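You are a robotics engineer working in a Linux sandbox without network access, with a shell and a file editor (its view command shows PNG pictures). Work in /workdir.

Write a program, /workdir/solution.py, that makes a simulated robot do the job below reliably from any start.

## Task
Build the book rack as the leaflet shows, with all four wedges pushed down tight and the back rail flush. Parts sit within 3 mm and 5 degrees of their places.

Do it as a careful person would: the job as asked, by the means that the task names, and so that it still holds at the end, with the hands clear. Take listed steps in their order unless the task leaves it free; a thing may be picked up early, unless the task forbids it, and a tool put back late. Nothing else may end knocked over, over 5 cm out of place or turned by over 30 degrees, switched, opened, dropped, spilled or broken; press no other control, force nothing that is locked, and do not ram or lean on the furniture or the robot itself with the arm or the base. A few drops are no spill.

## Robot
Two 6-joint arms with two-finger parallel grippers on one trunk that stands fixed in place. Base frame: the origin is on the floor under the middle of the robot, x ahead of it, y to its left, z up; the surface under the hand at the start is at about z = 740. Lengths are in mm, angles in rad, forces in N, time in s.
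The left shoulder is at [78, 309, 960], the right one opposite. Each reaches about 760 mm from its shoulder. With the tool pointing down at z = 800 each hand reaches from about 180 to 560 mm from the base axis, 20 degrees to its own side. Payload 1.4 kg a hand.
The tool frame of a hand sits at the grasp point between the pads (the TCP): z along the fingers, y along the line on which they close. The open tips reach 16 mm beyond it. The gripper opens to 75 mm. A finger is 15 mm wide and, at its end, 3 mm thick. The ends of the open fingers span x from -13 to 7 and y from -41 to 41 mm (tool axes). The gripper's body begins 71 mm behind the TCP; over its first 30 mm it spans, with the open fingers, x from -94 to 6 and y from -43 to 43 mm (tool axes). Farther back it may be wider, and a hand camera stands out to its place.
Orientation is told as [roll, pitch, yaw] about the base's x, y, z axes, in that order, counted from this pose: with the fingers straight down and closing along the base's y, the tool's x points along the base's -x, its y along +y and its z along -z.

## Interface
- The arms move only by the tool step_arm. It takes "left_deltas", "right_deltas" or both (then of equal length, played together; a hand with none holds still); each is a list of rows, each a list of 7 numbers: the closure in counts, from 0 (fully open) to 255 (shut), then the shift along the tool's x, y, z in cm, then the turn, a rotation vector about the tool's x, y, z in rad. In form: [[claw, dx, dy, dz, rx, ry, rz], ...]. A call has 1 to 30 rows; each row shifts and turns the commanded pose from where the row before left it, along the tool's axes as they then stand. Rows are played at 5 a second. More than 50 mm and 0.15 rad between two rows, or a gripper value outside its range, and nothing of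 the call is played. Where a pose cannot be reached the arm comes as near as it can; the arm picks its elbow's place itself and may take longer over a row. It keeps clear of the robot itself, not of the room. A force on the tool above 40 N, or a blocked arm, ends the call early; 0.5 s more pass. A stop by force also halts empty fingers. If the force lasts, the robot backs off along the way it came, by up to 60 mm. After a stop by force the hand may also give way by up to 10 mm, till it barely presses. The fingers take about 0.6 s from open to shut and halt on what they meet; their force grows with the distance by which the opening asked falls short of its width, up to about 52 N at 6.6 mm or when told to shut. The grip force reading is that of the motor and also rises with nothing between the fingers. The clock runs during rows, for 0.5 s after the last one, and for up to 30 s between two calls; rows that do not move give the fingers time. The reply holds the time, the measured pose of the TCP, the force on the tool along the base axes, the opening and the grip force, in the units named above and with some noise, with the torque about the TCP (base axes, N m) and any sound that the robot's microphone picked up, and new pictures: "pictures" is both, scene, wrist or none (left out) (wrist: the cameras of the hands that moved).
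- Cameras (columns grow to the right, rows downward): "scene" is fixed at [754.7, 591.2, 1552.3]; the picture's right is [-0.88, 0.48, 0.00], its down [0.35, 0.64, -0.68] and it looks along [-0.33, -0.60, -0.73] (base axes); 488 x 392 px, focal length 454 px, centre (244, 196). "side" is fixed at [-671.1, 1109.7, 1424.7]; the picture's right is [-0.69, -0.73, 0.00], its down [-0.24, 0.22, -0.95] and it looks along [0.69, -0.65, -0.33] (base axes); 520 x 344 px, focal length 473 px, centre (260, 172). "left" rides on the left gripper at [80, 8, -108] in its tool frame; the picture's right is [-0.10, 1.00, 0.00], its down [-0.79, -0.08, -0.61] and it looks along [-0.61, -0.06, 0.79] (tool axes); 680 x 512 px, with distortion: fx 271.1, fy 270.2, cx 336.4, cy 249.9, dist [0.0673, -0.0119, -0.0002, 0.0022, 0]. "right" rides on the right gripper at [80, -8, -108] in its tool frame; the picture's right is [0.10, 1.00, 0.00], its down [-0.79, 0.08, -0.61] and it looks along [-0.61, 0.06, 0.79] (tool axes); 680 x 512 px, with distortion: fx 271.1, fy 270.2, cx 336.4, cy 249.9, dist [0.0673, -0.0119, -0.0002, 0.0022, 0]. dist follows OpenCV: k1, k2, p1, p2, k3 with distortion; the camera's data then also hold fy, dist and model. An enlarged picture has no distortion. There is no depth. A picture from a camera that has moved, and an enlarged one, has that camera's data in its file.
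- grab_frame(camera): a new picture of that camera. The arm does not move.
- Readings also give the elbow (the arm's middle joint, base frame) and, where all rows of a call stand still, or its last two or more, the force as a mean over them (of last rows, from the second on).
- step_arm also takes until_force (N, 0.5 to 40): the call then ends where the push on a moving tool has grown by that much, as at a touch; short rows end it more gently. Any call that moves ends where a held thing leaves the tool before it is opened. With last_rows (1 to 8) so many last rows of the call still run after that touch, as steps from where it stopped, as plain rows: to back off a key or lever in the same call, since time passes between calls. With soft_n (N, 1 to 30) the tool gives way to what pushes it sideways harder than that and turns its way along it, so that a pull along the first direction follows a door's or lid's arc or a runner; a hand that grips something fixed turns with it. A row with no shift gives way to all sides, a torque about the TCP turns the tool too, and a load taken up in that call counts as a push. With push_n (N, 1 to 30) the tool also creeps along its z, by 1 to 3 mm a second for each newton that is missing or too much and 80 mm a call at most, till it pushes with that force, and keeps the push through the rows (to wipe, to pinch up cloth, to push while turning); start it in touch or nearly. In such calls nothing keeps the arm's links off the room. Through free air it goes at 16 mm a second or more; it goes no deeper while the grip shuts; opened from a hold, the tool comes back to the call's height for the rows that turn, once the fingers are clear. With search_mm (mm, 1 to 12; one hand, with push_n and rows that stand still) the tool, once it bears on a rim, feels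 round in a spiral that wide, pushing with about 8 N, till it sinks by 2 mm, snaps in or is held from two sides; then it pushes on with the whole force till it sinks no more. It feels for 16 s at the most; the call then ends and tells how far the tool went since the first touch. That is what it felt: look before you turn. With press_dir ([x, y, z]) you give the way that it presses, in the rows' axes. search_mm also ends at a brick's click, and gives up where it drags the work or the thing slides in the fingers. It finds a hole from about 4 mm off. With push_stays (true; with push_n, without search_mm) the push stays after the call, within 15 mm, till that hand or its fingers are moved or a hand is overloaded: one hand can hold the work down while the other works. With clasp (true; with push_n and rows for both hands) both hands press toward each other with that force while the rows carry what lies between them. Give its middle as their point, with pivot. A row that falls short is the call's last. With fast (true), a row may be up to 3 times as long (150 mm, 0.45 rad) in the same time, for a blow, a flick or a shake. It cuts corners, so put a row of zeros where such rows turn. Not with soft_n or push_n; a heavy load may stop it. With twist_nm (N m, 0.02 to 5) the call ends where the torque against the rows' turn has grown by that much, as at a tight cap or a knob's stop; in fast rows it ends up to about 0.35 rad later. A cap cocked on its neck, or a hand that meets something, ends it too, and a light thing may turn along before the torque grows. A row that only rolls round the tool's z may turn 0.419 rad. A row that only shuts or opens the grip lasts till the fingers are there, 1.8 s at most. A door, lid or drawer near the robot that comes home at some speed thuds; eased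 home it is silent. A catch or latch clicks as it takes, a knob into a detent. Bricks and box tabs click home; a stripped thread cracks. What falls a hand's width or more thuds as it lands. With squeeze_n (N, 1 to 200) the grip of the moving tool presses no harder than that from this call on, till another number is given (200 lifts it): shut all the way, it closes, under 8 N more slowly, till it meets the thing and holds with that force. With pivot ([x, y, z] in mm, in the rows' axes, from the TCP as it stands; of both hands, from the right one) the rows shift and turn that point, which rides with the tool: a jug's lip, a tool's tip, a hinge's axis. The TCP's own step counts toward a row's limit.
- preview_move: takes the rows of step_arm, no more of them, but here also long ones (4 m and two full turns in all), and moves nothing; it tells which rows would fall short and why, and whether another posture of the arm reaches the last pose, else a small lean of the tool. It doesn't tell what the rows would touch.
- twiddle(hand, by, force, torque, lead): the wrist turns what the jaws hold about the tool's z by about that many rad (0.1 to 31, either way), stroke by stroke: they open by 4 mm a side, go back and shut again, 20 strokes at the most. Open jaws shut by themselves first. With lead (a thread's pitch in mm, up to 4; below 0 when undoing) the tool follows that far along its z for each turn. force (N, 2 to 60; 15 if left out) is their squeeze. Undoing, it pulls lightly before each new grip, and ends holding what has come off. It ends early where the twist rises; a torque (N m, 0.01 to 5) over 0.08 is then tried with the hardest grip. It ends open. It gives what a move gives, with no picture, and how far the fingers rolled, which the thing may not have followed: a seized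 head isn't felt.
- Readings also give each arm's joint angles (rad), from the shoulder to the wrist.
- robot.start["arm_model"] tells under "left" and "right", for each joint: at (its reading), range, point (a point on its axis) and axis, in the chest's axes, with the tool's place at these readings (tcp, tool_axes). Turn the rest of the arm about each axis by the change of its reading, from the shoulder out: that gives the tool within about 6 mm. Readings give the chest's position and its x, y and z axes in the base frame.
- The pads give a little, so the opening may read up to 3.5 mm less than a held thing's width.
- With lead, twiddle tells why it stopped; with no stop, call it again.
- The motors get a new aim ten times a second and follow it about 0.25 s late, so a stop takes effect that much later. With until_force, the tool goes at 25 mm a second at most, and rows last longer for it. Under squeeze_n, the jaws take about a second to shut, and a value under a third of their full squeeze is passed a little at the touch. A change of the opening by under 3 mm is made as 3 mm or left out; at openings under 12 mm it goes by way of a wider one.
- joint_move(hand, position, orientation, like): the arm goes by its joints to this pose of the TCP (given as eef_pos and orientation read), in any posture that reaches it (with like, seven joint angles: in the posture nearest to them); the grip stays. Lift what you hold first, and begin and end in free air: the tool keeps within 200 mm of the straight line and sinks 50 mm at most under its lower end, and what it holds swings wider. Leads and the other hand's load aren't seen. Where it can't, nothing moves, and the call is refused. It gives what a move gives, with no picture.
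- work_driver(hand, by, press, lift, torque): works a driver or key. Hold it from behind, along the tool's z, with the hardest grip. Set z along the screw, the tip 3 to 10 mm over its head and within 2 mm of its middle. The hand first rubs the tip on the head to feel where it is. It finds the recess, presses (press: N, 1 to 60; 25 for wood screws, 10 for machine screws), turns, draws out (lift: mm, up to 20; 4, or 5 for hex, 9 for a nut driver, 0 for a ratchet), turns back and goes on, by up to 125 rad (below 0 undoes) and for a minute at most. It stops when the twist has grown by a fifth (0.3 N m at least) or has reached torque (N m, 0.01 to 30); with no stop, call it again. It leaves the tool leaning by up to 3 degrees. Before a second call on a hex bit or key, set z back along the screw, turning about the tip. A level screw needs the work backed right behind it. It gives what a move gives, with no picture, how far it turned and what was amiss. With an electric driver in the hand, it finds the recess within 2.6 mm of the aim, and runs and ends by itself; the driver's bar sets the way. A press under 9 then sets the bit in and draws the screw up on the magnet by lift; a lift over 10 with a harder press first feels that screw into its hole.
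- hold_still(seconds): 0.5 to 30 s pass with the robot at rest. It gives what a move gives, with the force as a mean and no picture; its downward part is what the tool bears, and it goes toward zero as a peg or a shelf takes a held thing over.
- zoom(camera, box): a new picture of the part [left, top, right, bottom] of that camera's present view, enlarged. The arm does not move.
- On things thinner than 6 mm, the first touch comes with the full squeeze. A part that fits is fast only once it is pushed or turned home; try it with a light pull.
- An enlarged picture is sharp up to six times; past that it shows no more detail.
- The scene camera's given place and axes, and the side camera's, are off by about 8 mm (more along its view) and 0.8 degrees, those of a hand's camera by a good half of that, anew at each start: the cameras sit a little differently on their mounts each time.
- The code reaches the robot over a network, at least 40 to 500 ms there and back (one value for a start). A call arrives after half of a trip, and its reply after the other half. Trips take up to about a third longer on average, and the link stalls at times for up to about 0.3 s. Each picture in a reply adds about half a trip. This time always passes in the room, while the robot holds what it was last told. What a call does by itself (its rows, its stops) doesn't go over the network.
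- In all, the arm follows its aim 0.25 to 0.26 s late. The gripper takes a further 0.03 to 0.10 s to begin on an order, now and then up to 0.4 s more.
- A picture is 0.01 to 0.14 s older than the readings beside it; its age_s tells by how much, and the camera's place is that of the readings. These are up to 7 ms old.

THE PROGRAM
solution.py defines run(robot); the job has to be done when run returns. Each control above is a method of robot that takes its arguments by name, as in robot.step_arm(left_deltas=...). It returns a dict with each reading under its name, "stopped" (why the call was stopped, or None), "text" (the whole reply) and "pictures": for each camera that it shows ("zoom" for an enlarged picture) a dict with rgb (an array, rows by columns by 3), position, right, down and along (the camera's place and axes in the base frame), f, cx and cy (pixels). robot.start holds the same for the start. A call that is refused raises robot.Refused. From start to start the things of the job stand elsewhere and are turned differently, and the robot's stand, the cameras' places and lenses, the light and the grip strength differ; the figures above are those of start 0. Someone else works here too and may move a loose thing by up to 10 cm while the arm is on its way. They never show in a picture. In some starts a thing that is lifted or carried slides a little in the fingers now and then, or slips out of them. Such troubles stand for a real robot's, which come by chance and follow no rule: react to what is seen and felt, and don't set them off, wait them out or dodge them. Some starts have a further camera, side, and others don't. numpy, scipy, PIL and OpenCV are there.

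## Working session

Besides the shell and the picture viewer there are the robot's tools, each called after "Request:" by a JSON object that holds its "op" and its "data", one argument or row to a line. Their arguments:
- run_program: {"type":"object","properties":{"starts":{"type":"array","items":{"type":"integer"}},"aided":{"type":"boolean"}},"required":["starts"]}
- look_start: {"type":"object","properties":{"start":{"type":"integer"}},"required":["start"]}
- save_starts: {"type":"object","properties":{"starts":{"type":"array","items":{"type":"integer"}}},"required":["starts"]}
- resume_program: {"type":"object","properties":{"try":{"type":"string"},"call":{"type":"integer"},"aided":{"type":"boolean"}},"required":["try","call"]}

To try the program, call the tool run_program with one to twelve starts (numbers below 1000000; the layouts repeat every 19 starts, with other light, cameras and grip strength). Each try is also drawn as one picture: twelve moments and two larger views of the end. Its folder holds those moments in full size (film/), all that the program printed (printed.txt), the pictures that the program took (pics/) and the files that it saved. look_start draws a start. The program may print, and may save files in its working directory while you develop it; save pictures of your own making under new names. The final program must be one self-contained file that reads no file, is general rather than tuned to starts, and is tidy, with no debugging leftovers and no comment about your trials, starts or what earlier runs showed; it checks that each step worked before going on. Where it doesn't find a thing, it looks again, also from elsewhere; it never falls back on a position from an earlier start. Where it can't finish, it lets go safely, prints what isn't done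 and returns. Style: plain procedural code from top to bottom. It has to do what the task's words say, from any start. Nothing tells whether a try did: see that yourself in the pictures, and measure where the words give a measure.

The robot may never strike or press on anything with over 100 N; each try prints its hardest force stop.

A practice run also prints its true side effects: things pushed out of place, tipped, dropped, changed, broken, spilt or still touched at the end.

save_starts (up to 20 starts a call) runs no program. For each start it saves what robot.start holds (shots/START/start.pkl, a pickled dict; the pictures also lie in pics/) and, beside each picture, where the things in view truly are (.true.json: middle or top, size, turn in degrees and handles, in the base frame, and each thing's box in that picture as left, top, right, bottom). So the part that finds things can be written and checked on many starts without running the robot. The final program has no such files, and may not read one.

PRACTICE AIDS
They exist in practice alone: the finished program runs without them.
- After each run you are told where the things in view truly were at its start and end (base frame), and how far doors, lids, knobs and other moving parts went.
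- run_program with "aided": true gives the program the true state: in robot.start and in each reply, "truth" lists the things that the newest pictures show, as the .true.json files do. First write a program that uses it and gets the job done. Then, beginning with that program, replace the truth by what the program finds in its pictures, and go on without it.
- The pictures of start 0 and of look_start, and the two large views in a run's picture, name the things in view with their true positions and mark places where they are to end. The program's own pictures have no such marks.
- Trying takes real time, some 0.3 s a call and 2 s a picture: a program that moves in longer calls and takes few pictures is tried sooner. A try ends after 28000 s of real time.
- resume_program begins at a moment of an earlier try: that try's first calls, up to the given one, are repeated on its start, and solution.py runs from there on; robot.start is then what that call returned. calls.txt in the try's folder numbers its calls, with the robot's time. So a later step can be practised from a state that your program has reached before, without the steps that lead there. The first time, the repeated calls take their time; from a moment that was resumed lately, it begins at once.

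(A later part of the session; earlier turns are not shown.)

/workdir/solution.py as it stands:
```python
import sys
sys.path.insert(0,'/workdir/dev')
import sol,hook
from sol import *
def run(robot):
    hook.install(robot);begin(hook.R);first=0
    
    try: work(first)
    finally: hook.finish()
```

```bash
cd /workdir; wc -l src/*.py; cat dev/build.sh dev/wrap.sh; cat src/a_*.py src/b_*.py
```

```text
  204 src/a_geo.py
   44 src/b_arm.py
  131 src/c_filter.py
  360 src/d_vision.py
  251 src/e_motion.py
   87 src/f_steps.py
   96 src/g_hands.py
  358 src/h_steps.py
  118 src/i_run.py
 1649 total
cd /workdir/src && cat [a-z]_*.py > /workdir/dev/sol.py && cat >> /workdir/dev/sol.py <<'F'
def v6(M): return np.r_[M[:3,3],rotvec(M)/DEG]
F
# wrap.sh [run ck first]
cd /workdir; sh dev/build.sh
if [ -z "$1" ]; then A="hook.install(robot);begin(hook.R);first=0"; else A="hook.install(robot,'/workdir/runs/$1/ck/$(printf %04d $2).pkl');first=$3"; fi
cat > solution.py <<G
import sys
sys.path.insert(0,'/workdir/dev')
import sol,hook
from sol import *
def run(robot):
    $A
    $4
    try: work(first)
    finally: hook.finish()
G
"""Builds the book rack: shelf, two end boards, four wedges, divider, back rail.

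The arms are soft and their readings are some degrees off, so a Kalman filter holds the pose of every
part, camera and arm. Each picture corrects it by matching the edges of the parts' known shapes.
Lengths are in mm. A pose is a 4 x 4 matrix, a twist is (shift, rotation vector).
"""
from itertools import product

import cv2
import numpy as np
from numpy.linalg import inv, norm, solve
from scipy.spatial.transform import Rotation

cv2.setNumThreads(1)

TABLE = 740.0
DEG = np.pi / 180
HANDS = ("left", "right")
SIDE = {"left": 1, "right": -1}
OTHER = {"left": "right", "right": "left"}


class Trouble(Exception):
    """A step did not work out."""


# ---------------------------------------------------------------- poses

def pose(axes, place):
    M = np.eye(4)
    M[:3, :3], M[:3, 3] = axes, place
    return M


def shift(x=0.0, y=0.0, z=0.0):
    return pose(np.eye(3), (x, y, z))


def turn(x=0.0, y=0.0, z=0.0):
    """The pose of a rotation vector given in degrees."""
    return expo(np.array([0, 0, 0, x, y, z]) * DEG)


def skew(w):
    return np.array([[0, -w[2], w[1]], [w[2], 0, -w[0]], [-w[1], w[0], 0]])


def expo(twist):
    a, W = norm(twist[3:]) + 1e-5, skew(twist[3:])
    b, c = (1 - np.cos(a)) / a ** 2, (a - np.sin(a)) / a ** 3
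    return pose(cv2.Rodrigues(np.array(twist[3:], float))[0], (np.eye(3) + b * W + c * W @ W) @ twist[:3])


def rotvec(M):
    return Rotation.from_matrix(M[:3, :3]).as_rotvec()


def twist_of(M):
    w = rotvec(M)
    W = skew(w)
    return np.r_[(np.eye(3) - W / 2 + W @ W / 12) @ M[:3, 3], w]


def adjoint(M):
    A = np.zeros((6, 6))
    A[:3, :3] = A[3:, 3:] = M[:3, :3]
    A[:3, 3:] = skew(M[:3, 3]) @ M[:3, :3]
    return A


def apply(M, points):
    return np.asarray(points) @ M[:3, :3].T + M[:3, 3]


def blend(A, B, share):
    """The pose that lies this share of the straight way from A to B."""
    axes = A[:3, :3] @ Rotation.from_rotvec(share * rotvec(inv(A) @ B)).as_matrix()
    return pose(axes, A[:3, 3] + share * (B[:3, 3] - A[:3, 3]))


def apart(A, B):
    """Distance in mm and angle in degrees between two poses."""
    return norm(A[:3, 3] - B[:3, 3]), norm(rotvec(inv(A) @ B)) / DEG


def yaw_of(M):
    return np.arctan2(-M[0, 1], M[1, 1]) / DEG


# ---------------------------------------------------------------- shapes
# Axes of every part as it sits in the rack: x to the back, y along the shelf, z up from its lowest point.

def loft(*tubes):
    """Faces and edges of a solid. A tube is a row of cross-sections; the first is the outline, the others are holes."""
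    outline = tubes[0]
    cap = np.cross(outline[0], np.roll(outline[0], -1, 0)).sum(0)
    sense = np.sign(cap @ (outline[-1, 0] - outline[0, 0]))
    cap = sense * cap / norm(cap)
    faces = [([t[0] for t in tubes], -cap), ([t[-1] for t in tubes], cap)]
    edges = []
    for t in tubes:
        u = np.roll(t, -1, 1)
        n = sense * np.cross(u[:-1] - t[:-1], t[1:] - t[:-1])
        n /= norm(n, axis=2, keepdims=True)
        for j in range(t.shape[1]):
            normals = [-cap, *n[:, j], cap]
            edges += [(t[i, j], u[i, j], normals[i], normals[i + 1]) for i in range(len(t))]
            for i in range(len(t) - 1):
                faces.append(([np.array([t[i, j], u[i, j], u[i + 1, j], t[i + 1, j]])], n[i, j]))
                edges.append((t[i, j], t[i + 1, j], n[i, j], n[i, j - 1]))
    return faces, edges


def prism(axes, low, high, outline, *holes):
    """An anticlockwise outline in the plane of the first two axes, drawn out along the third."""
    E = np.eye(3)[["xyz".index(a) for a in axes]]
    loops = [outline] + [h[::-1] for h in holes]
    return loft(*[np.array([[(*p, level) for p in loop] for level in (low, high)]) @ E for loop in loops])


def rect(x0, x1, y0, y1):
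    return [(x0, y0), (x1, y0), (x1, y1), (x0, y1)]


def block(x0, x1, y0, y1, z0, z1):
    return prism("xyz", z0, z1, rect(x0, x1, y0, y1))


def shape(solids, boxes=(), wooden=True):
    """Faces hide things, edges are matched in pictures, boxes and the points on the edges serve to keep clear."""
    edges = np.array([e for s in solids for e in s[1]])
    dots = np.vstack([np.linspace(a, b, int(norm(b - a) / 14) + 2) for a, b in edges[:, :2]])
    dots = dots[np.unique(np.round(dots / 5), axis=0, return_index=True)[1]]
    return {"faces": [f for s in solids for f in s[0]], "edges": edges, "dots": dots,
            "boxes": np.array(boxes, float).reshape(-1, 3, 2), "wooden": wooden}


def joined(*placed):
    """One shape out of several, each shifted to its place."""
    solids = [([([loop + M[:3, 3] for loop in loops], n) for loops, n in s["faces"]], s["edges"] + np.outer((1, 1, 0, 0), M[:3, 3]))
              for s, M in placed]
    return shape(solids, np.vstack([s["boxes"] + M[:3, 3:] for s, M in placed]))


def shelf_shape():
    half = [(60, 110), (46, 110), (46, 153.5), (44.5, 155), (19.5, 155), (18, 153.5), (18, 110)]
    end = half + [(-x, y) for x, y in half[::-1]]
    holes = [rect(x - 5.45, x + 5.45, y - 8.25, y + 8.25) for x in (-32, 32) for y in (-131, 131)]
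    plate = prism("xyz", 25, 39, end + [(-x, -y) for x, y in end], rect(-25.5, 25.5, -6.4, 6.4), *holes)
    runners = [block(x - 6, x + 6, -110, 110, 0, 25) for x in (-49.5, 49.5)]
    return shape([plate] + runners, [(-60, 60, -110, 110, 0, 39), (-46, -18, -155, 155, 25, 39), (18, 46, -155, 155, 25, 39)])


def board_shape():
    outline = [(-66, 0), (-39, 0), (-30, 11), (30, 11), (39, 0), (66, 0), (66, 120), (56, 120), (56, 105.7), (42, 105.7), (42, 120),
               (27.5, 120), (-52, 97), (-66, 84)]
    boxes = [(x, 66, -7.5, 7.5, 0, z) for x, z in ((-66, 97), (-45, 104), (-20, 112), (5, 120))]
    return shape([prism("xzy", -7.5, 7.5, outline, rect(17.3, 46.7, 23.7, 40), rect(-46.7, -17.3, 23.7, 40))], boxes)


def divider_shape():
    outline = [(-60, 11), (-25, 11), (-25, 0), (25, 0), (25, 11), (60, 11), (60, 91), (56, 91), (56, 77), (42, 77), (42, 91),
               (27.3, 91), (-45, 69), (-60, 56)]
    return shape([prism("xzy", -6, 6, outline)], [(x, 60, -6, 6, 11, z) for x, z in ((-60, 70), (-35, 81), (0, 91))])


def rail_shape():
    notches = [p for y, w in ((-117.5, 8.5), (0, 6.8), (117.5, 8.5)) for p in ((y - w, 0), (y - w, 14.5), (y + w, 14.5), (y + w, 0))]
    return shape([prism("yzx", -6, 6, [(-139, 0)] + notches + [(139, 0), (139, 28), (-139, 28)])], [(-6, 6, -139, 139, 0, 28)])


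def wedge_shape():
    sizes = [(0, 3.8, 3.45), (1, 4.8, 4.5), (75.1, 4.8, 9.65), (76, 4.8, 9.1)]
    solid = loft(np.array([[(*p, z) for p in rect(-x, x, -y, y)] for z, x, y in sizes]))
    return shape([solid], [(-5, 5, -7, 7, 0, 38), (-5, 5, -10, 10, 38, 76)])


def finger_solid(side, gap=0.0):
    """A finger in the axes of the tool, from its tip to its base."""
    sizes = [(15.92, 1.52, 5.23, 0.46, 2.2), (14.71, -4.81, 5.97, 0.07, 2.88), (0.9, -17.16, 6.31, 0.08, 5.12),
             (-12.29, -28.96, 6.38, 0.85, 7.45), (-20.47, -36.4, 6.47, 1.34, 10.73), (-40.94, -54.78, 6.47, 2.6, 19.38),
             (-49.17, -68.03, 6.51, 3.11, 22.78), (-57, -94, 6.5, 3.5, 23.7), (-71, -94, 6.5, 3.5, 24)]
    return loft(np.array([[(x, side * (y + gap / 2), z) for x, y in rect(*size)] for z, *size in sizes]))


FINGERS = {side: shape([finger_solid(side)]) for side in (1, -1)}
OPEN_FINGERS = shape([finger_solid(1, 75), finger_solid(-1, 75)], wooden=False)
OPEN_FINGERS["edges"] = OPEN_FINGERS["edges"][OPEN_FINGERS["edges"][:, :2, 2].min(1) > -45]
LINK = shape([block(-45, 45, -45, 45, -15, 115)], [(-45, 45, -45, 45, -15, 115)])
PALM_BOXES = [(-94, 6, -43, 43, -101, -66), (-74, -14, -30, 30, -200, -101)]
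PALM = shape([block(*b) for b in PALM_BOXES + [(-14, 94, -12, 12, -122, -94)]], PALM_BOXES)
STAND_BOXES = [(-80, 80, -28, 28, 0, 17.3), (-80, 80, -668.5, -542, 0, 17.3), (-195, -155, -170, 30, 0, 27.3)]
STANDS = shape([block(*b) for b in STAND_BOXES], STAND_BOXES)
SHELF, BOARD, DIVIDER, RAIL = shelf_shape(), board_shape(), divider_shape(), rail_shape()
WEDGE = wedge_shape()
WEDGES = ["wedge %d" % i for i in range(1, 5)]

# The kit as it comes: each part's shape and its place in the stands, counted from under the left board.
KIT = {"left board": (BOARD, shift(0, 0, 6)), "right board": (BOARD, shift(0, -570, 6)), "divider": (DIVIDER, shift(0, -640, 7.5)),
       **{name: (WEDGE, shift(-175, -145 + 50 * i, 4)) for i, name in enumerate(WEDGES)}}
SHAPES = {"shelf": SHELF, "rail": RAIL, **{name: solid for name, (solid, _) in KIT.items()}}
FULL_STANDS = joined((STANDS, np.eye(4)), *KIT.values())


# ---------------------------------------------------------------- arm geometry

JOINTS = [0, 1, 3, 4, 5, 6]
JOINT_POINTS = np.array([[0, 0, 919], [20, 0, 960], [20, 0, 1224], [265, 0, 1284], [304.5, 0, 1210], [265, 0, 1174.7]])
JOINT_AXES = np.array([[0, 0, 1], [0, 1, 0], [0, 1, 0], [0, 1, 0], [-1, 0, 0], [0, 0, -1.0]])
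JOINT_ZERO = np.array([0, 0, 90, 90, 90, 0]) * DEG
JOINT_RANGE = np.array([[-2.58, 3.01], [-1.53, 2.05], [0.035, 3.05], [-1.536, 1.536], [0.035, 3.1], [-2.059, 2.059]])
DOWN = np.diag([-1.0, 1, -1, 1])
UPPER_ARM, FOREARM = 264.0, np.hypot(245, 60)


def forward(hand, q):
    """The tool's pose at these joint angles, each joint's twist, and a point on each joint."""
    M = shift(60, 300 * SIDE[hand])
    twists, points = np.zeros((6, 6)), np.zeros((6, 3))
    for i in range(6):
        axis = JOINT_AXES[i] * (1 if i in (1, 2, 3) else -SIDE[hand])
        points[i], along = apply(M, JOINT_POINTS[i]), M[:3, :3] @ axis
        twists[:, i] = np.r_[skew(points[i]) @ along, along]
        R = cv2.Rodrigues(axis * (q[i] - JOINT_ZERO[i]))[0]
        M = M @ pose(R, JOINT_POINTS[i] - R @ JOINT_POINTS[i])
    return M @ shift(221, 0, 1043.7) @ DOWN, twists, points


def inverse(hand, M):
    """Joint angles for a tool pose, and the room left to stretch the arm, in mm (below 0: out of reach)."""
    wrist = apply(M, (-44, 0, -166.3)) - (60, 300 * SIDE[hand], 960)
    swing = np.arctan2(wrist[1], wrist[0])
    R = (turn(z=-swing / DEG) @ M @ DOWN)[:3, :3]
    pitch, roll, spin = np.arctan2(R[0, 2], R[2, 2]), -np.arcsin(np.clip(R[1, 2], -1, 1)), np.arctan2(R[1, 0], R[1, 1])
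    out, up = np.hypot(*wrist[:2]) - 20 + 74 * np.sin(pitch), wrist[2] + 74 * np.cos(pitch)
    span = np.hypot(out, up)
    bend = np.arccos(np.clip((span ** 2 - UPPER_ARM ** 2 - FOREARM ** 2) / (2 * UPPER_ARM * FOREARM), -1, 1))
    shoulder = np.arctan2(out, up) - np.arctan2(FOREARM * np.sin(bend), UPPER_ARM + FOREARM * np.cos(bend))
    elbow = bend - np.arctan2(245, 60)
    s = SIDE[hand]
    return JOINT_ZERO + [-s * swing, shoulder, elbow, pitch - shoulder - elbow, s * roll, s * spin], UPPER_ARM + FOREARM - span


def reading(reply, hand):
    axes = Rotation.from_euler("xyz", reply[hand + "_orientation"]).as_matrix()
    return pose(axes, reply[hand + "_eef_pos"]) @ DOWN
```

```bash
cd /workdir; cat src/c_*.py src/d_*.py
```

```text
# ---------------------------------------------------------------- what is known of the world
# Every thing has six unknowns: a pose on its parent, or for an arm the errors of its joint readings.

things = {}
arms = {}
session = {}


def spread(x, y, z, rx, ry, rz):
    """A covariance from standard deviations in mm and degrees."""
    return np.diag([x, y, z, rx * DEG, ry * DEG, rz * DEG]) ** 2


def about(M, cov):
    """A covariance told in the axes of this pose on a thing, in the thing's own axes."""
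    return adjoint(M) @ cov @ adjoint(M).T


def believe(name, cov, **facts):
    """Enters a thing or replaces what is known of it."""
    if name not in things:
        things[name] = {"at": slice(6 * len(things), 6 * len(things) + 6), "parent": None, "shape": None,
                        "play": np.zeros((6, 6))}
        session["cov"] = np.pad(session["cov"], (0, 6))
    things[name].update(facts)
    at = things[name]["at"]
    session["cov"][at, :] = session["cov"][:, at] = 0
    session["cov"][at, at] = cov


def doubt(name, cov, keep=1.0):
    """Adds doubt to a thing, after scaling the old doubt down to this share."""
    at = things[name]["at"]
    session["cov"][at, :] *= keep
    session["cov"][:, at] *= keep
    session["cov"][at, at] += cov


def frame(name):
    """A thing's pose in the room, and how its twist there depends on the unknowns."""
    if name is None:
        return np.eye(4), np.zeros((6, len(session["cov"])))
    if name in HANDS:
        base, J = frame(name + " base")
        M, twists, _ = forward(name, arms[name]["q"] + joint_error(name))
        J[:, things[name + " offset"]["at"]] = J[:, things[name + " slack"]["at"]] = adjoint(base) @ twists
        return base @ M, J
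    M, J = frame(things[name]["parent"])
    M = M @ things[name]["pose"]
    J[:, things[name]["at"]] = adjoint(M)
    return M, J


def where(name):
    return frame(name)[0]


def joint_error(hand):
    return things[hand + " offset"]["angles"] + things[hand + " slack"]["angles"]


def relative(name, origin):
    """A thing's pose as seen from another, and how its own twist depends on the unknowns."""
    (M, J), (C, K) = frame(name), frame(origin)
    return inv(C) @ M, adjoint(inv(M)) @ (J - K)


def correct(name, origin, best, information):
    """Kalman update: the thing stands at this pose as seen from the origin, on evidence of this weight."""
    J = relative(name, origin)[1]
    PJ = session["cov"] @ J.T
    S = J @ PJ
    for _ in range(2):
        step = PJ @ solve(S, twist_of(inv(relative(name, origin)[0]) @ best))
        for t in things.values():
            if "angles" in t:
                t["angles"] = t["angles"] + step[t["at"]]
            else:
                t["pose"] = t["pose"] @ expo(step[t["at"]])
    cov = session["cov"] - PJ @ solve(np.eye(6) + information @ S, information) @ PJ.T
    session["cov"] = (cov + cov.T) / 2


SLACK = np.diag(np.array([0.2, 0.12, 0.15, 0.2, 0.2, 0.2]) * DEG) ** 2


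def note_tool(hand, tool):
    """Takes in a reading of the tool's pose. The farther an arm has moved, the less is left of its passing errors."""
    q = inverse(hand, tool)[0]
    moved = max(0, norm(q - arms[hand]["q"]) - 0.002)
    keep = np.exp(-moved / 0.5 - 0.15 * min(1, moved / 0.01))
    things[hand + " slack"]["angles"] *= keep
    doubt(hand + " slack", SLACK * (1 - keep ** 2), keep)
    arms[hand]["q"] = q


def note(reply):
    for hand in HANDS:
        note_tool(hand, reading(reply, hand))
        arms[hand]["opening"] = reply[hand + "_opening"]
    return reply


def camera_pose(picture):
    u, _, v = np.linalg.svd(np.c_[picture["right"], picture["down"], picture["along"]])
    return pose(u @ v, picture["position"])


def begin(robot):
    """Sets up the arms and cameras from the first readings."""
    things.clear()
    arms.clear()
    start = robot.start
    session.update(robot=robot, cov=np.zeros((0, 0)), dice=np.random.default_rng(0), lenses={})
    for hand in HANDS:
        tool = reading(start, hand)
        arms[hand] = {"q": inverse(hand, tool)[0], "command": tool, "claw": 0, "holds": None,
                      "way": np.zeros(6), "push": np.zeros(6), "lead": np.outer([-1, 1], [0.45, 1.4, 1.2, 1.2, 1.1, 0.8]) * DEG}
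        arms[hand]["aim"] = arms[hand]["q"]
        believe(hand + " base", spread(8, 8, 8, 0.4, 0.4, 0.4), pose=np.eye(4))
        believe(hand + " offset", np.diag(np.array([0.8, 0.8, 0.8, 3.5, 2, 2]) * DEG) ** 2, angles=np.zeros(6))
        believe(hand + " slack", SLACK, angles=np.zeros(6))
        mount = arms[hand]["mount"] = inv(tool) @ camera_pose(start["pictures"][hand])
        believe(hand + " camera", spread(3.5, 3.5, 7, 0.4, 0.4, 0.4), parent=hand, pose=mount)
    for name, picture in start["pictures"].items():
        session["lenses"][name] = {key: picture[key] for key in ("f", "cx", "cy")} | {"size": picture["rgb"].shape[1::-1]}
        if name not in HANDS:
            believe(name + " camera", spread(7, 7, 11, 0.7, 0.7, 0.7), pose=camera_pose(picture))
    note(start)


# ---------------------------------------------------------------- seeing

TONES = np.array([[1 / 3, 1 / 3, 1 / 3], [1.73, -1.73, 0], [1, 1, -2]], np.float32)
NEAREST, FEW_MARKS, GOOD_FIT, SURE_FIT = 30, 10, 0.5, 0.68
ON_TABLE = spread(3, 3, 0, 0, 0, 1.5)
SINKING = spread(0, 0, 16, 0, 0, 0)


def view_of(camera, picture):
    """A picture without distortion, as brightness, red against green and yellow against blue."""
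    K = np.array([[picture["f"], 0, picture["cx"] - 0.5], [0, picture.get("fy", picture["f"]), picture["cy"] - 0.5], [0, 0, 1]])
    rgb = np.ascontiguousarray(picture["rgb"])
    if "dist" in picture:
        lens, K = K, K @ np.diag([1.09, 1.09, 1])
        rgb = cv2.undistort(rgb, lens, np.array(picture["dist"], float), None, K)
    tones = np.log(rgb.astype(np.float32) + 12) @ TONES.T
    return {"camera": camera + " camera", "rgb": rgb, "K": K, "tones": cv2.GaussianBlur(tones, (0, 0), 0.8), "slopes": {},
            "log": [],  # DEV
            "robot": np.zeros(rgb.shape[:2], np.float32)}


def project(view, P):
    return P[..., :2] / np.maximum(P[..., 2:], 1) * np.diag(view["K"])[:2] + view["K"][:2, 2]


def across(view, P, D):
    """The unit normals, in the picture, of edges through the points P along D."""
    d = project(view, P + D) - project(view, P)
    return d[..., ::-1] * (-1, 1) / (norm(d, axis=-1, keepdims=True) + 1e-9)


def lookup(image, U):
    """The image's values at these pixels; zero outside of it."""
    flat = U.reshape(-1, U.shape[-2], 2).astype(np.float32)
    values = np.concatenate([cv2.remap(image, flat[i:i + 30000], None, cv2.INTER_LINEAR) for i in range(0, len(flat), 30000)])
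    return values.reshape(U.shape[:-1] + image.shape[2:])


def gripper_solids(tool, opening):
    return [(FINGERS[s], tool @ shift(y=s * opening / 2)) for s in (1, -1)] + [(PALM, tool)]


def link_solids(hand, q):
    """Rough boxes round the upper arm, the forearm and the wrist."""
    base = where(hand + " base")
    tool, twists, joints = forward(hand, q + joint_error(hand))
    joints, side = apply(base, [*joints[1:4], apply(tool, (-44, 0, -166))]), base[:3, :3] @ twists[3:, 1]
    return [(LINK, pose(np.c_[np.cross(side, b - a) / norm(b - a) * deep, side * wide, (b - a) / 100], a))
            for a, b, deep, wide in zip(joints, joints[1:], (1, 1, 1.4), (1, 1, 1.4))]


def robot_solids(hand):
    return gripper_solids(where(hand), arms[hand]["opening"]) + link_solids(hand, arms[hand]["q"])


def before_lens(loop):
    """The part of a polygon, in the camera's axes, that lies ahead of the lens."""
    if loop[:, 2].min() >= NEAREST:
        return loop
    corners = []
    for a, b in zip(loop, np.roll(loop, -1, 0)):
        if a[2] >= NEAREST:
            corners.append(a)
        if (a[2] >= NEAREST) != (b[2] >= NEAREST):
            corners.append(a + (b - a) * (NEAREST - a[2]) / (b[2] - a[2]))
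    return np.array(corners)


def nearness(view, solids):
    """One over the depth of the nearest of these solids, at each pixel."""
    height, width = view["rgb"].shape[:2]
    K, camera = view["K"], inv(where(view["camera"]))
    near = np.zeros((height, width), np.float32)
    xs, ys = (np.arange(width) - K[0, 2]) / K[0, 0], (np.arange(height) - K[1, 2]) / K[1, 1]
    for solid, M in solids:
        M = camera @ M
        for loops, normal in solid["faces"]:
            normal = M[:3, :3] @ normal
            level = normal @ apply(M, loops[0][0])
            if level > -1e-3:
                continue
            loops = [loop for loop in (before_lens(apply(M, loop)) for loop in loops) if len(loop)]
            if not loops:
                continue
            U = [project(view, loop) for loop in loops]
            (x0, y0), (x1, y1) = np.maximum(U[0].min(0), 0).astype(int), np.minimum(U[0].max(0) + 2, (width, height)).astype(int)
            if x1 > x0 and y1 > y0:
                inside = np.zeros((y1 - y0, x1 - x0), np.uint8)
                cv2.fillPoly(inside, [np.round((u - (x0, y0)) * 16).astype(np.int32) for u in U], 1, shift=4)
                plane = (normal[0] * xs[x0:x1] + normal[1] * ys[y0:y1, None] + normal[2]) / level
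                near[y0:y1, x0:x1] = np.maximum(near[y0:y1, x0:x1], np.minimum(plane, 1 / loops[0][:, 2].min()) * inside)
    return near


def parts():
    return [name for name, t in things.items() if t["shape"] is not None]


def marks_on(solid, counts):
    """Points spread over a shape's edges, so many on each, with the edge's direction, faces and number."""
    E = solid["edges"]
    edge = np.repeat(np.arange(len(E)), counts)
    share = (np.arange(len(edge)) - np.repeat(np.cumsum(counts) - counts, counts) + 0.5) / counts[edge]
    along = (E[:, 1] - E[:, 0])[edge]
    return {"point": E[edge, 0] + along * share[:, None], "along": along / norm(along, axis=1, keepdims=True),
            "faces": E[edge, 2:], "edge": edge, "worth": (0.7 + 0.3 * counts[edge]) ** -0.5}


def pick(marks, chosen):
    return {key: values[chosen] for key, values in marks.items()}


def visible_marks(view, solid, M, near):
    """The marks on the outlines and creases of a shape at M, in the camera's axes, that nothing hides.

    Where a mark has bare table on one side, "wood" tells on which side of it the part lies."""
    E = solid["edges"]
    A, B = apply(M, E[:, 0]), apply(M, E[:, 1])
    facing = -np.einsum("efi,ei->ef", E[:, 2:] @ M[:3, :3].T, (A + B) / norm(A + B, axis=1, keepdims=True))
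    shows = (facing[:, 0] * facing[:, 1] < 0) | ((facing.min(1) > 0.13) & (np.sum(E[:, 2] * E[:, 3], 1) < 0.6))
    shows &= np.maximum(A[:, 2], B[:, 2]) > NEAREST
    marks = marks_on(solid, np.minimum(norm(project(view, A) - project(view, B), axis=1) / 6 + 0.3, 150).astype(int) * shows)
    P = apply(M, marks["point"])
    U = project(view, P)
    inside = (P[:, 2] > NEAREST) & (U > 4).all(1) & (U < np.array(near.shape[::-1]) - 5).all(1)
    N = across(view, P, marks["along"] @ M[:3, :3].T)

    def near_at(offset):
        V = np.round(U + offset * N).astype(int) * inside[:, None]
        return near[V[:, 1], V[:, 0]]

    marks["rim"] = (facing.min(1) < 0)[marks["edge"]]
    marks["wood"] = ((near_at(2) > 0).astype(int) - (near_at(-2) > 0)) * solid["wooden"]
    return pick(marks, inside & (near_at(0) * (P[:, 2] - 1.5) < 1))


def edge_score(view, marks, poses, blur):
    """For each pose in the camera's axes, how strongly the picture shows edges where the marks fall."""
    if blur not in view["slopes"]:
        tones = cv2.GaussianBlur(view["tones"], (0, 0), blur)
        gx, gy = cv2.Sobel(tones, -1, 1, 0) * blur, cv2.Sobel(tones, -1, 0, 1) * blur
        free = view["robot"] == 0
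        view["slopes"][blur] = [(a * b) @ np.ones(3, np.float32) * free for a, b in ((gx, gx), (gx, 2 * gy), (gy, gy))]
    points, along, faces = (marks[key].astype(np.float32) for key in ("point", "along", "faces"))
    scores = []
    for i in range(0, len(poses), 250):
        M = poses[i:i + 250, :3].astype(np.float32)
        rows = (view["K"].astype(np.float32) @ M).transpose(1, 0, 2)
        (u, v, w), (du, dv, dw) = rows[..., :3] @ points.T + rows[..., 3:], rows[..., :3] @ along.T
        u, v = u / np.maximum(w, 1), v / np.maximum(w, 1)
        nx, ny = v * dw - dv, du - u * dw
        xx, xy, yy = (cv2.remap(image, u, v, cv2.INTER_LINEAR) for image in view["slopes"][blur])
        slope = np.sqrt(np.abs(xx * nx * nx + xy * nx * ny + yy * ny * ny) / (nx * nx + ny * ny + 1e-9))
        eye = -np.einsum("nij,ni->nj", M[..., :3], M[..., 3])
        front = np.logical_or(*[eye @ faces[:, k].T > np.sum(points * faces[:, k], 1) for k in (0, 1)])
        scores.append((np.minimum(slope, 1.5) * front) @ marks["worth"].astype(np.float32))
    return np.concatenate(scores)


def scatter(poses, cov, count):
    """Random poses round these."""
    dice = session["dice"]
    twists = dice.multivariate_normal(np.zeros(6), cov, count, method="eigh", check_valid="ignore")
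    steps = np.tile(np.eye(4), (count, 1, 1))
    steps[:, :3, :3] = Rotation.from_rotvec(twists[:, 3:]).as_matrix()
    steps[:, :3, 3] = twists[:, :3] + np.cross(twists[:, 3:], twists[:, :3]) / 2
    return np.concatenate([poses, poses[dice.integers(len(poses), size=count)] @ steps])


def climb(view, marks, poses, cov, blurs):
    """The best pose among these and ever closer random ones round the best."""
    marks = pick(marks, session["dice"].permutation(len(marks["edge"]))[:160])
    for blur in blurs:
        poses = poses[np.argsort(-edge_score(view, marks, poses, blur))[:max(12, len(poses) // 150)]]
        cov = cov / 7
        best, poses = poses[0], scatter(poses, cov, 60 * len(poses))
    return best


def nearest_edges(view, U, N, wood, reach):
    """How far along its normal each mark lies from the likeliest edge within reach, and that edge's strength."""
    steps = np.arange(-reach - 2, reach + 3)
    grid = U[:, None, None] + N[:, None, None] * steps[:, None] + (N[:, ::-1] * (-1, 1))[:, None, None] * np.array([-2, 0, 2])[:, None, None]
    line = lookup(view["tones"], grid).mean(1)
    change = line[:, 2:] - line[:, :-2]
    slope = norm(change, axis=2) * np.where(wood[:, None] == 0, 1, np.clip(wood[:, None] * change[..., 1] / 0.06, 0, 1))
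    before, here, after = slope[:, :-2], slope[:, 1:-1], slope[:, 2:]
    merit = np.sqrt(here) * (here >= after) * (here > before) * np.exp(-(steps[2:-2] / reach) ** 2)
    at = np.arange(len(U)), merit.argmax(1)
    fine = 0.5 * (before[at] - after[at]) / np.minimum(before[at] - 2 * here[at] + after[at], -1e-6)
    return steps[2:-2][at[1]] + np.clip(fine, -0.5, 0.5), here[at] * (merit[at] > 0)


def pixel_rates(view, marks, M):
    """The marks' pixels and normals, and how far a twist of the thing moves each along its normal."""
    P = apply(M, marks["point"])
    N, f = across(view, P, marks["along"] @ M[:3, :3].T), view["K"][0, 0]
    rate = (np.c_[N, -np.sum(N * P[:, :2], 1) / P[:, 2]] * f / P[:, 2:]) @ M[:3, :3]
    return project(view, P), N, np.c_[rate, np.cross(marks["point"], rate)], f / P[:, 2]


def snap(view, marks, M, expected, cov):
    """Draws a pose onto the picture's edges. Gives it, the weight of the evidence and the share of marks that fit."""
    alike = 0.7 + 0.3 * np.bincount(marks["edge"])[marks["edge"]]
    for reach in (6, 5, 4, 3, 3, 3):
        U, N, rates, scale = pixel_rates(view, marks, M)
        miss, strength = nearest_edges(view, U, N, marks["wood"], reach)
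        weight = np.clip(strength / 0.15, 0, 1) / (1 + (3 * miss / reach) ** 2) ** 2 / (0.3 ** 2 + (0.2 * scale) ** 2) / alike
        information = rates.T @ (rates * weight[:, None])
        pull = cov @ rates.T @ (weight * miss) - twist_of(inv(expected) @ M)
        M = M @ expo(solve(np.eye(6) + cov @ information, pull))
    fits = (np.abs(miss) < 1 + 0.3 * scale) & (strength > 0.07)
    return M, information, np.average(fits, weights=np.where(marks["rim"], 1, 0.25) / np.sqrt(alike))


def match(view, name, free=False, close=np.zeros((6, 6)), enough=GOOD_FIT):
    """Fits one part in a view and corrects the filter. Gives the share of its edges that fit, or None if it is out of sight.

    A free part counts as moved by its play if that fits clearly better. close is the weight of what a search
    has already found in this view."""
    solid, camera = things[name]["shape"], where(view["camera"])
    expected, J = relative(name, view["camera"])
    others = np.maximum(view["robot"], nearness(view, [(things[n]["shape"], where(n)) for n in parts() if n != name]))

    def marks_at(M):
        return visible_marks(view, solid, M, np.maximum(others, cv2.erode(nearness(view, [(solid, camera @ M)]), None)))

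    def best_fit(cov):
        rough = solve(np.eye(6) + cov @ close, cov)
        blur = np.sqrt(np.percentile(np.sum(rates @ rough * rates, 1), 90))
        fits = [snap(view, marks, expected, expected, cov)]
        if blur > 1.5 and fits[0][2] < 0.95:
            count, blurs = (16000, (3, 3, 2, 1.2, 1.2)) if blur > 25 else (5000, (3, 2, 1.2, 1.2)) if blur > 8 else (1200, (1.2, 1.2, 1.2))
            guess = climb(view, marks, scatter(expected[None], rough * 1.5, count), rough, blurs)
            new_marks = marks_at(guess)
            if len(new_marks["edge"]) >= max(FEW_MARKS, len(marks["edge"]) / 2):
                fits.append(snap(view, new_marks, guess, expected, cov))
        M, information, fit = fits[-1] if fits[-1][2] > fits[0][2] + 0.03 else fits[0]
        step = twist_of(inv(expected) @ M)
        view["log"].append((name, len(marks["edge"]), round(blur, 1), round(fit, 2), 0, round(step @ solve(cov, step))))  # DEV
        return M, information, fit * (step @ solve(cov, step) < 60)

    marks = marks_at(expected)
    if len(marks["edge"]) < FEW_MARKS:
        return None
    rates, cov = pixel_rates(view, marks, expected)[2], J @ session["cov"] @ J.T
    M, information, fit = best_fit(cov)
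    usual = things[name]["play"]
    for play, poor in [(usual, 0.85)] + [(usual + SINKING, 0.8)] * (things[name]["parent"] in HANDS) + [(usual * 16, 0.75)]:
        if free and fit < poor and play.any() and len(rates) > 25:
            moved = best_fit(cov + play)
            if moved[2] > max(fit + 0.08 + 2 / len(rates), poor - 0.2):
                doubt(name, play)
                M, information, fit = moved
                view["log"].append(("MOVED", 0, 0, 0, 0, 0))  # DEV
    if fit > enough:
        correct(name, view["camera"], M, information)
    return fit


def match_all(view, suspects=()):
    """Fits every part, those that fill most of the picture first. Loose parts, held ones and the suspects may have moved."""
    camera, empty = inv(where(view["camera"])), np.zeros_like(view["robot"])
    size = {n: len(visible_marks(view, things[n]["shape"], camera @ where(n), empty)["edge"]) for n in parts()}
    free = [n for n in size if n in suspects or things[n]["parent"] in (None, *HANDS)]
    return {n: match(view, n, n in free) if size[n] >= FEW_MARKS else None for n in sorted(size, key=size.get, reverse=True)}


def mask_robot(view):
    view["robot"] = cv2.dilate(nearness(view, robot_solids("left") + robot_solids("right")), None, iterations=3)
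    return view


def match_fingers(hand, picture):
    """Finds where the camera sits on a hand from the open fingers in its picture."""
    view = view_of(hand, picture)
    believe("fingers", spread(0.3, 0.3, 0.3, 0.05, 0.05, 0.05), parent=hand, pose=np.eye(4), shape=OPEN_FINGERS)
    fit = match(view, "fingers")
    things["fingers"]["shape"] = None
    session["view"] = view  # DEV
    return fit is not None and fit > GOOD_FIT


def turned(rests, most=180, step=3):
    """These resting poses, turned every way about the upright."""
    return [turn(z=yaw) @ rest for rest in rests for yaw in np.arange(-most, most, step)]


def candidates(view, solid, rests, region):
    """The resting poses on a grid over the table at which the picture shows wood that no known part accounts for."""
    tones, camera = view["tones"], inv(where(view["camera"]))
    table = np.median(tones[tones[..., 1] <= np.percentile(tones[..., 1], 8)], 0)
    known = nearness(view, [(things[n]["shape"], where(n)) for n in parts()]) + view["robot"] > 0
    wood = ((tones[..., 1] > table[1] + 0.33) & (tones[..., 2] > table[2] + 0.22) & ~known).astype(np.uint8)
    wood = cv2.dilate(cv2.morphologyEx(wood, cv2.MORPH_OPEN, None), None).astype(np.float32)
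    wood = np.maximum(wood, 0.75 * known, dtype=np.float32)
    x, y = np.meshgrid(np.arange(*region[0], 6), np.arange(*region[1], 6))
    spots = np.c_[x.ravel(), y.ravel(), np.full(x.size, TABLE)].astype(np.float32)
    middles, halves = solid["boxes"].mean(2), np.diff(solid["boxes"])[..., 0] / 2
    cores = np.vstack([middles + np.maximum(halves - 6, 0) * (sx, sy, sz) for sx in (-1, 0, 1) for sy in (-1, -0.5, 0, 0.5, 1) for sz in (-1, 1)])
    cores = session["dice"].permutation(np.unique(cores, axis=0))[:40]
    poses, seen_from = [], apply(camera, spots)
    for M in rests:
        left, offsets = np.arange(len(spots)), apply(M, cores) @ camera[:3, :3].T
        for count, least in ((2, 0.3), (6, 0.6), (len(cores), 0.82)):
            if len(left):
                left = left[lookup(wood, project(view, seen_from[left] + offsets[:count, None])).mean(0) > least]
        poses += [camera @ shift(*spot) @ M for spot in spots[left]]
    return session["dice"].permutation(poses)[:30000]


def find(view, name, solid, rests, region):
    """Searches a region of the table for a part in any of these resting poses, and enters it if it is there."""
    if name in things:
        things[name]["shape"] = None
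    poses, camera = candidates(view, solid, rests, region), where(view["camera"])
    lengths = norm(solid["edges"][:, 1] - solid["edges"][:, 0], axis=1)
    marks = marks_on(solid, np.round(lengths * 160 / lengths.sum() + 0.1).astype(int))
    if len(poses):
        poses = poses[np.argsort(-edge_score(view, marks, poses, 2))]
    for _ in range(4):
        if not len(poses):
            break
        flat = adjoint(pose((camera @ poses[0])[:3, :3].T, (0, 0, 0)))
        best = climb(view, marks, poses[:1], flat @ spread(10, 10, 0, 0, 0, 5) @ flat.T, (2, 2, 1.2, 1.2))
        believe(name, flat @ spread(50, 50, 0.2, 0.1, 0.1, 10) @ flat.T, parent=None, pose=camera @ best, shape=solid,
                play=flat @ ON_TABLE @ flat.T)
        if (match(view, name, False, inv(spread(3, 3, 3, 1, 1, 1)), SURE_FIT) or 0) > SURE_FIT:
            return True
        things[name]["shape"] = None
        poses = poses[norm(poses[:, :3, 3] - poses[0, :3, 3], axis=1) > 25]
    return False


def photograph(camera, points=None):
    """A new view, enlarged round some points in the room if any are given."""
    robot, lens = session["robot"], session["lenses"][camera]
    if points is not None:
        P, size = apply(inv(where(camera + " camera")), points), np.array(lens["size"])
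        U = np.clip(P[:, :2] / np.maximum(P[:, 2:], 1) * lens["f"] + (lens["cx"], lens["cy"]), 0, size)
        share = np.clip(np.max((np.ptp(U, axis=0) + 30) / size), 0.25, 1)
        corner = np.clip((U.min(0) + U.max(0) - share * size) / 2, 0, (1 - share) * size)
    if points is None or share > 0.85:
        picture = robot.grab_frame(camera=camera)["pictures"][camera]
    else:
        picture = robot.zoom(camera=camera, box=[int(u) for u in (*corner, *(corner + share * size))])["pictures"]["zoom"]
    if camera in HANDS:
        note_tool(camera, camera_pose(picture) @ inv(arms[camera]["mount"]))
    return mask_robot(view_of(camera, picture))


def look(camera, points=None, suspects=()):
    """Takes a picture and fits the parts in it. Gives the share of each part's edges that fit."""
    view = photograph(camera, points)
    session["view"] = view  # DEV
    return match_all(view, suspects)


def shows(camera, name):
    return (look(camera, None, [name])[name] or 0) > SURE_FIT
```

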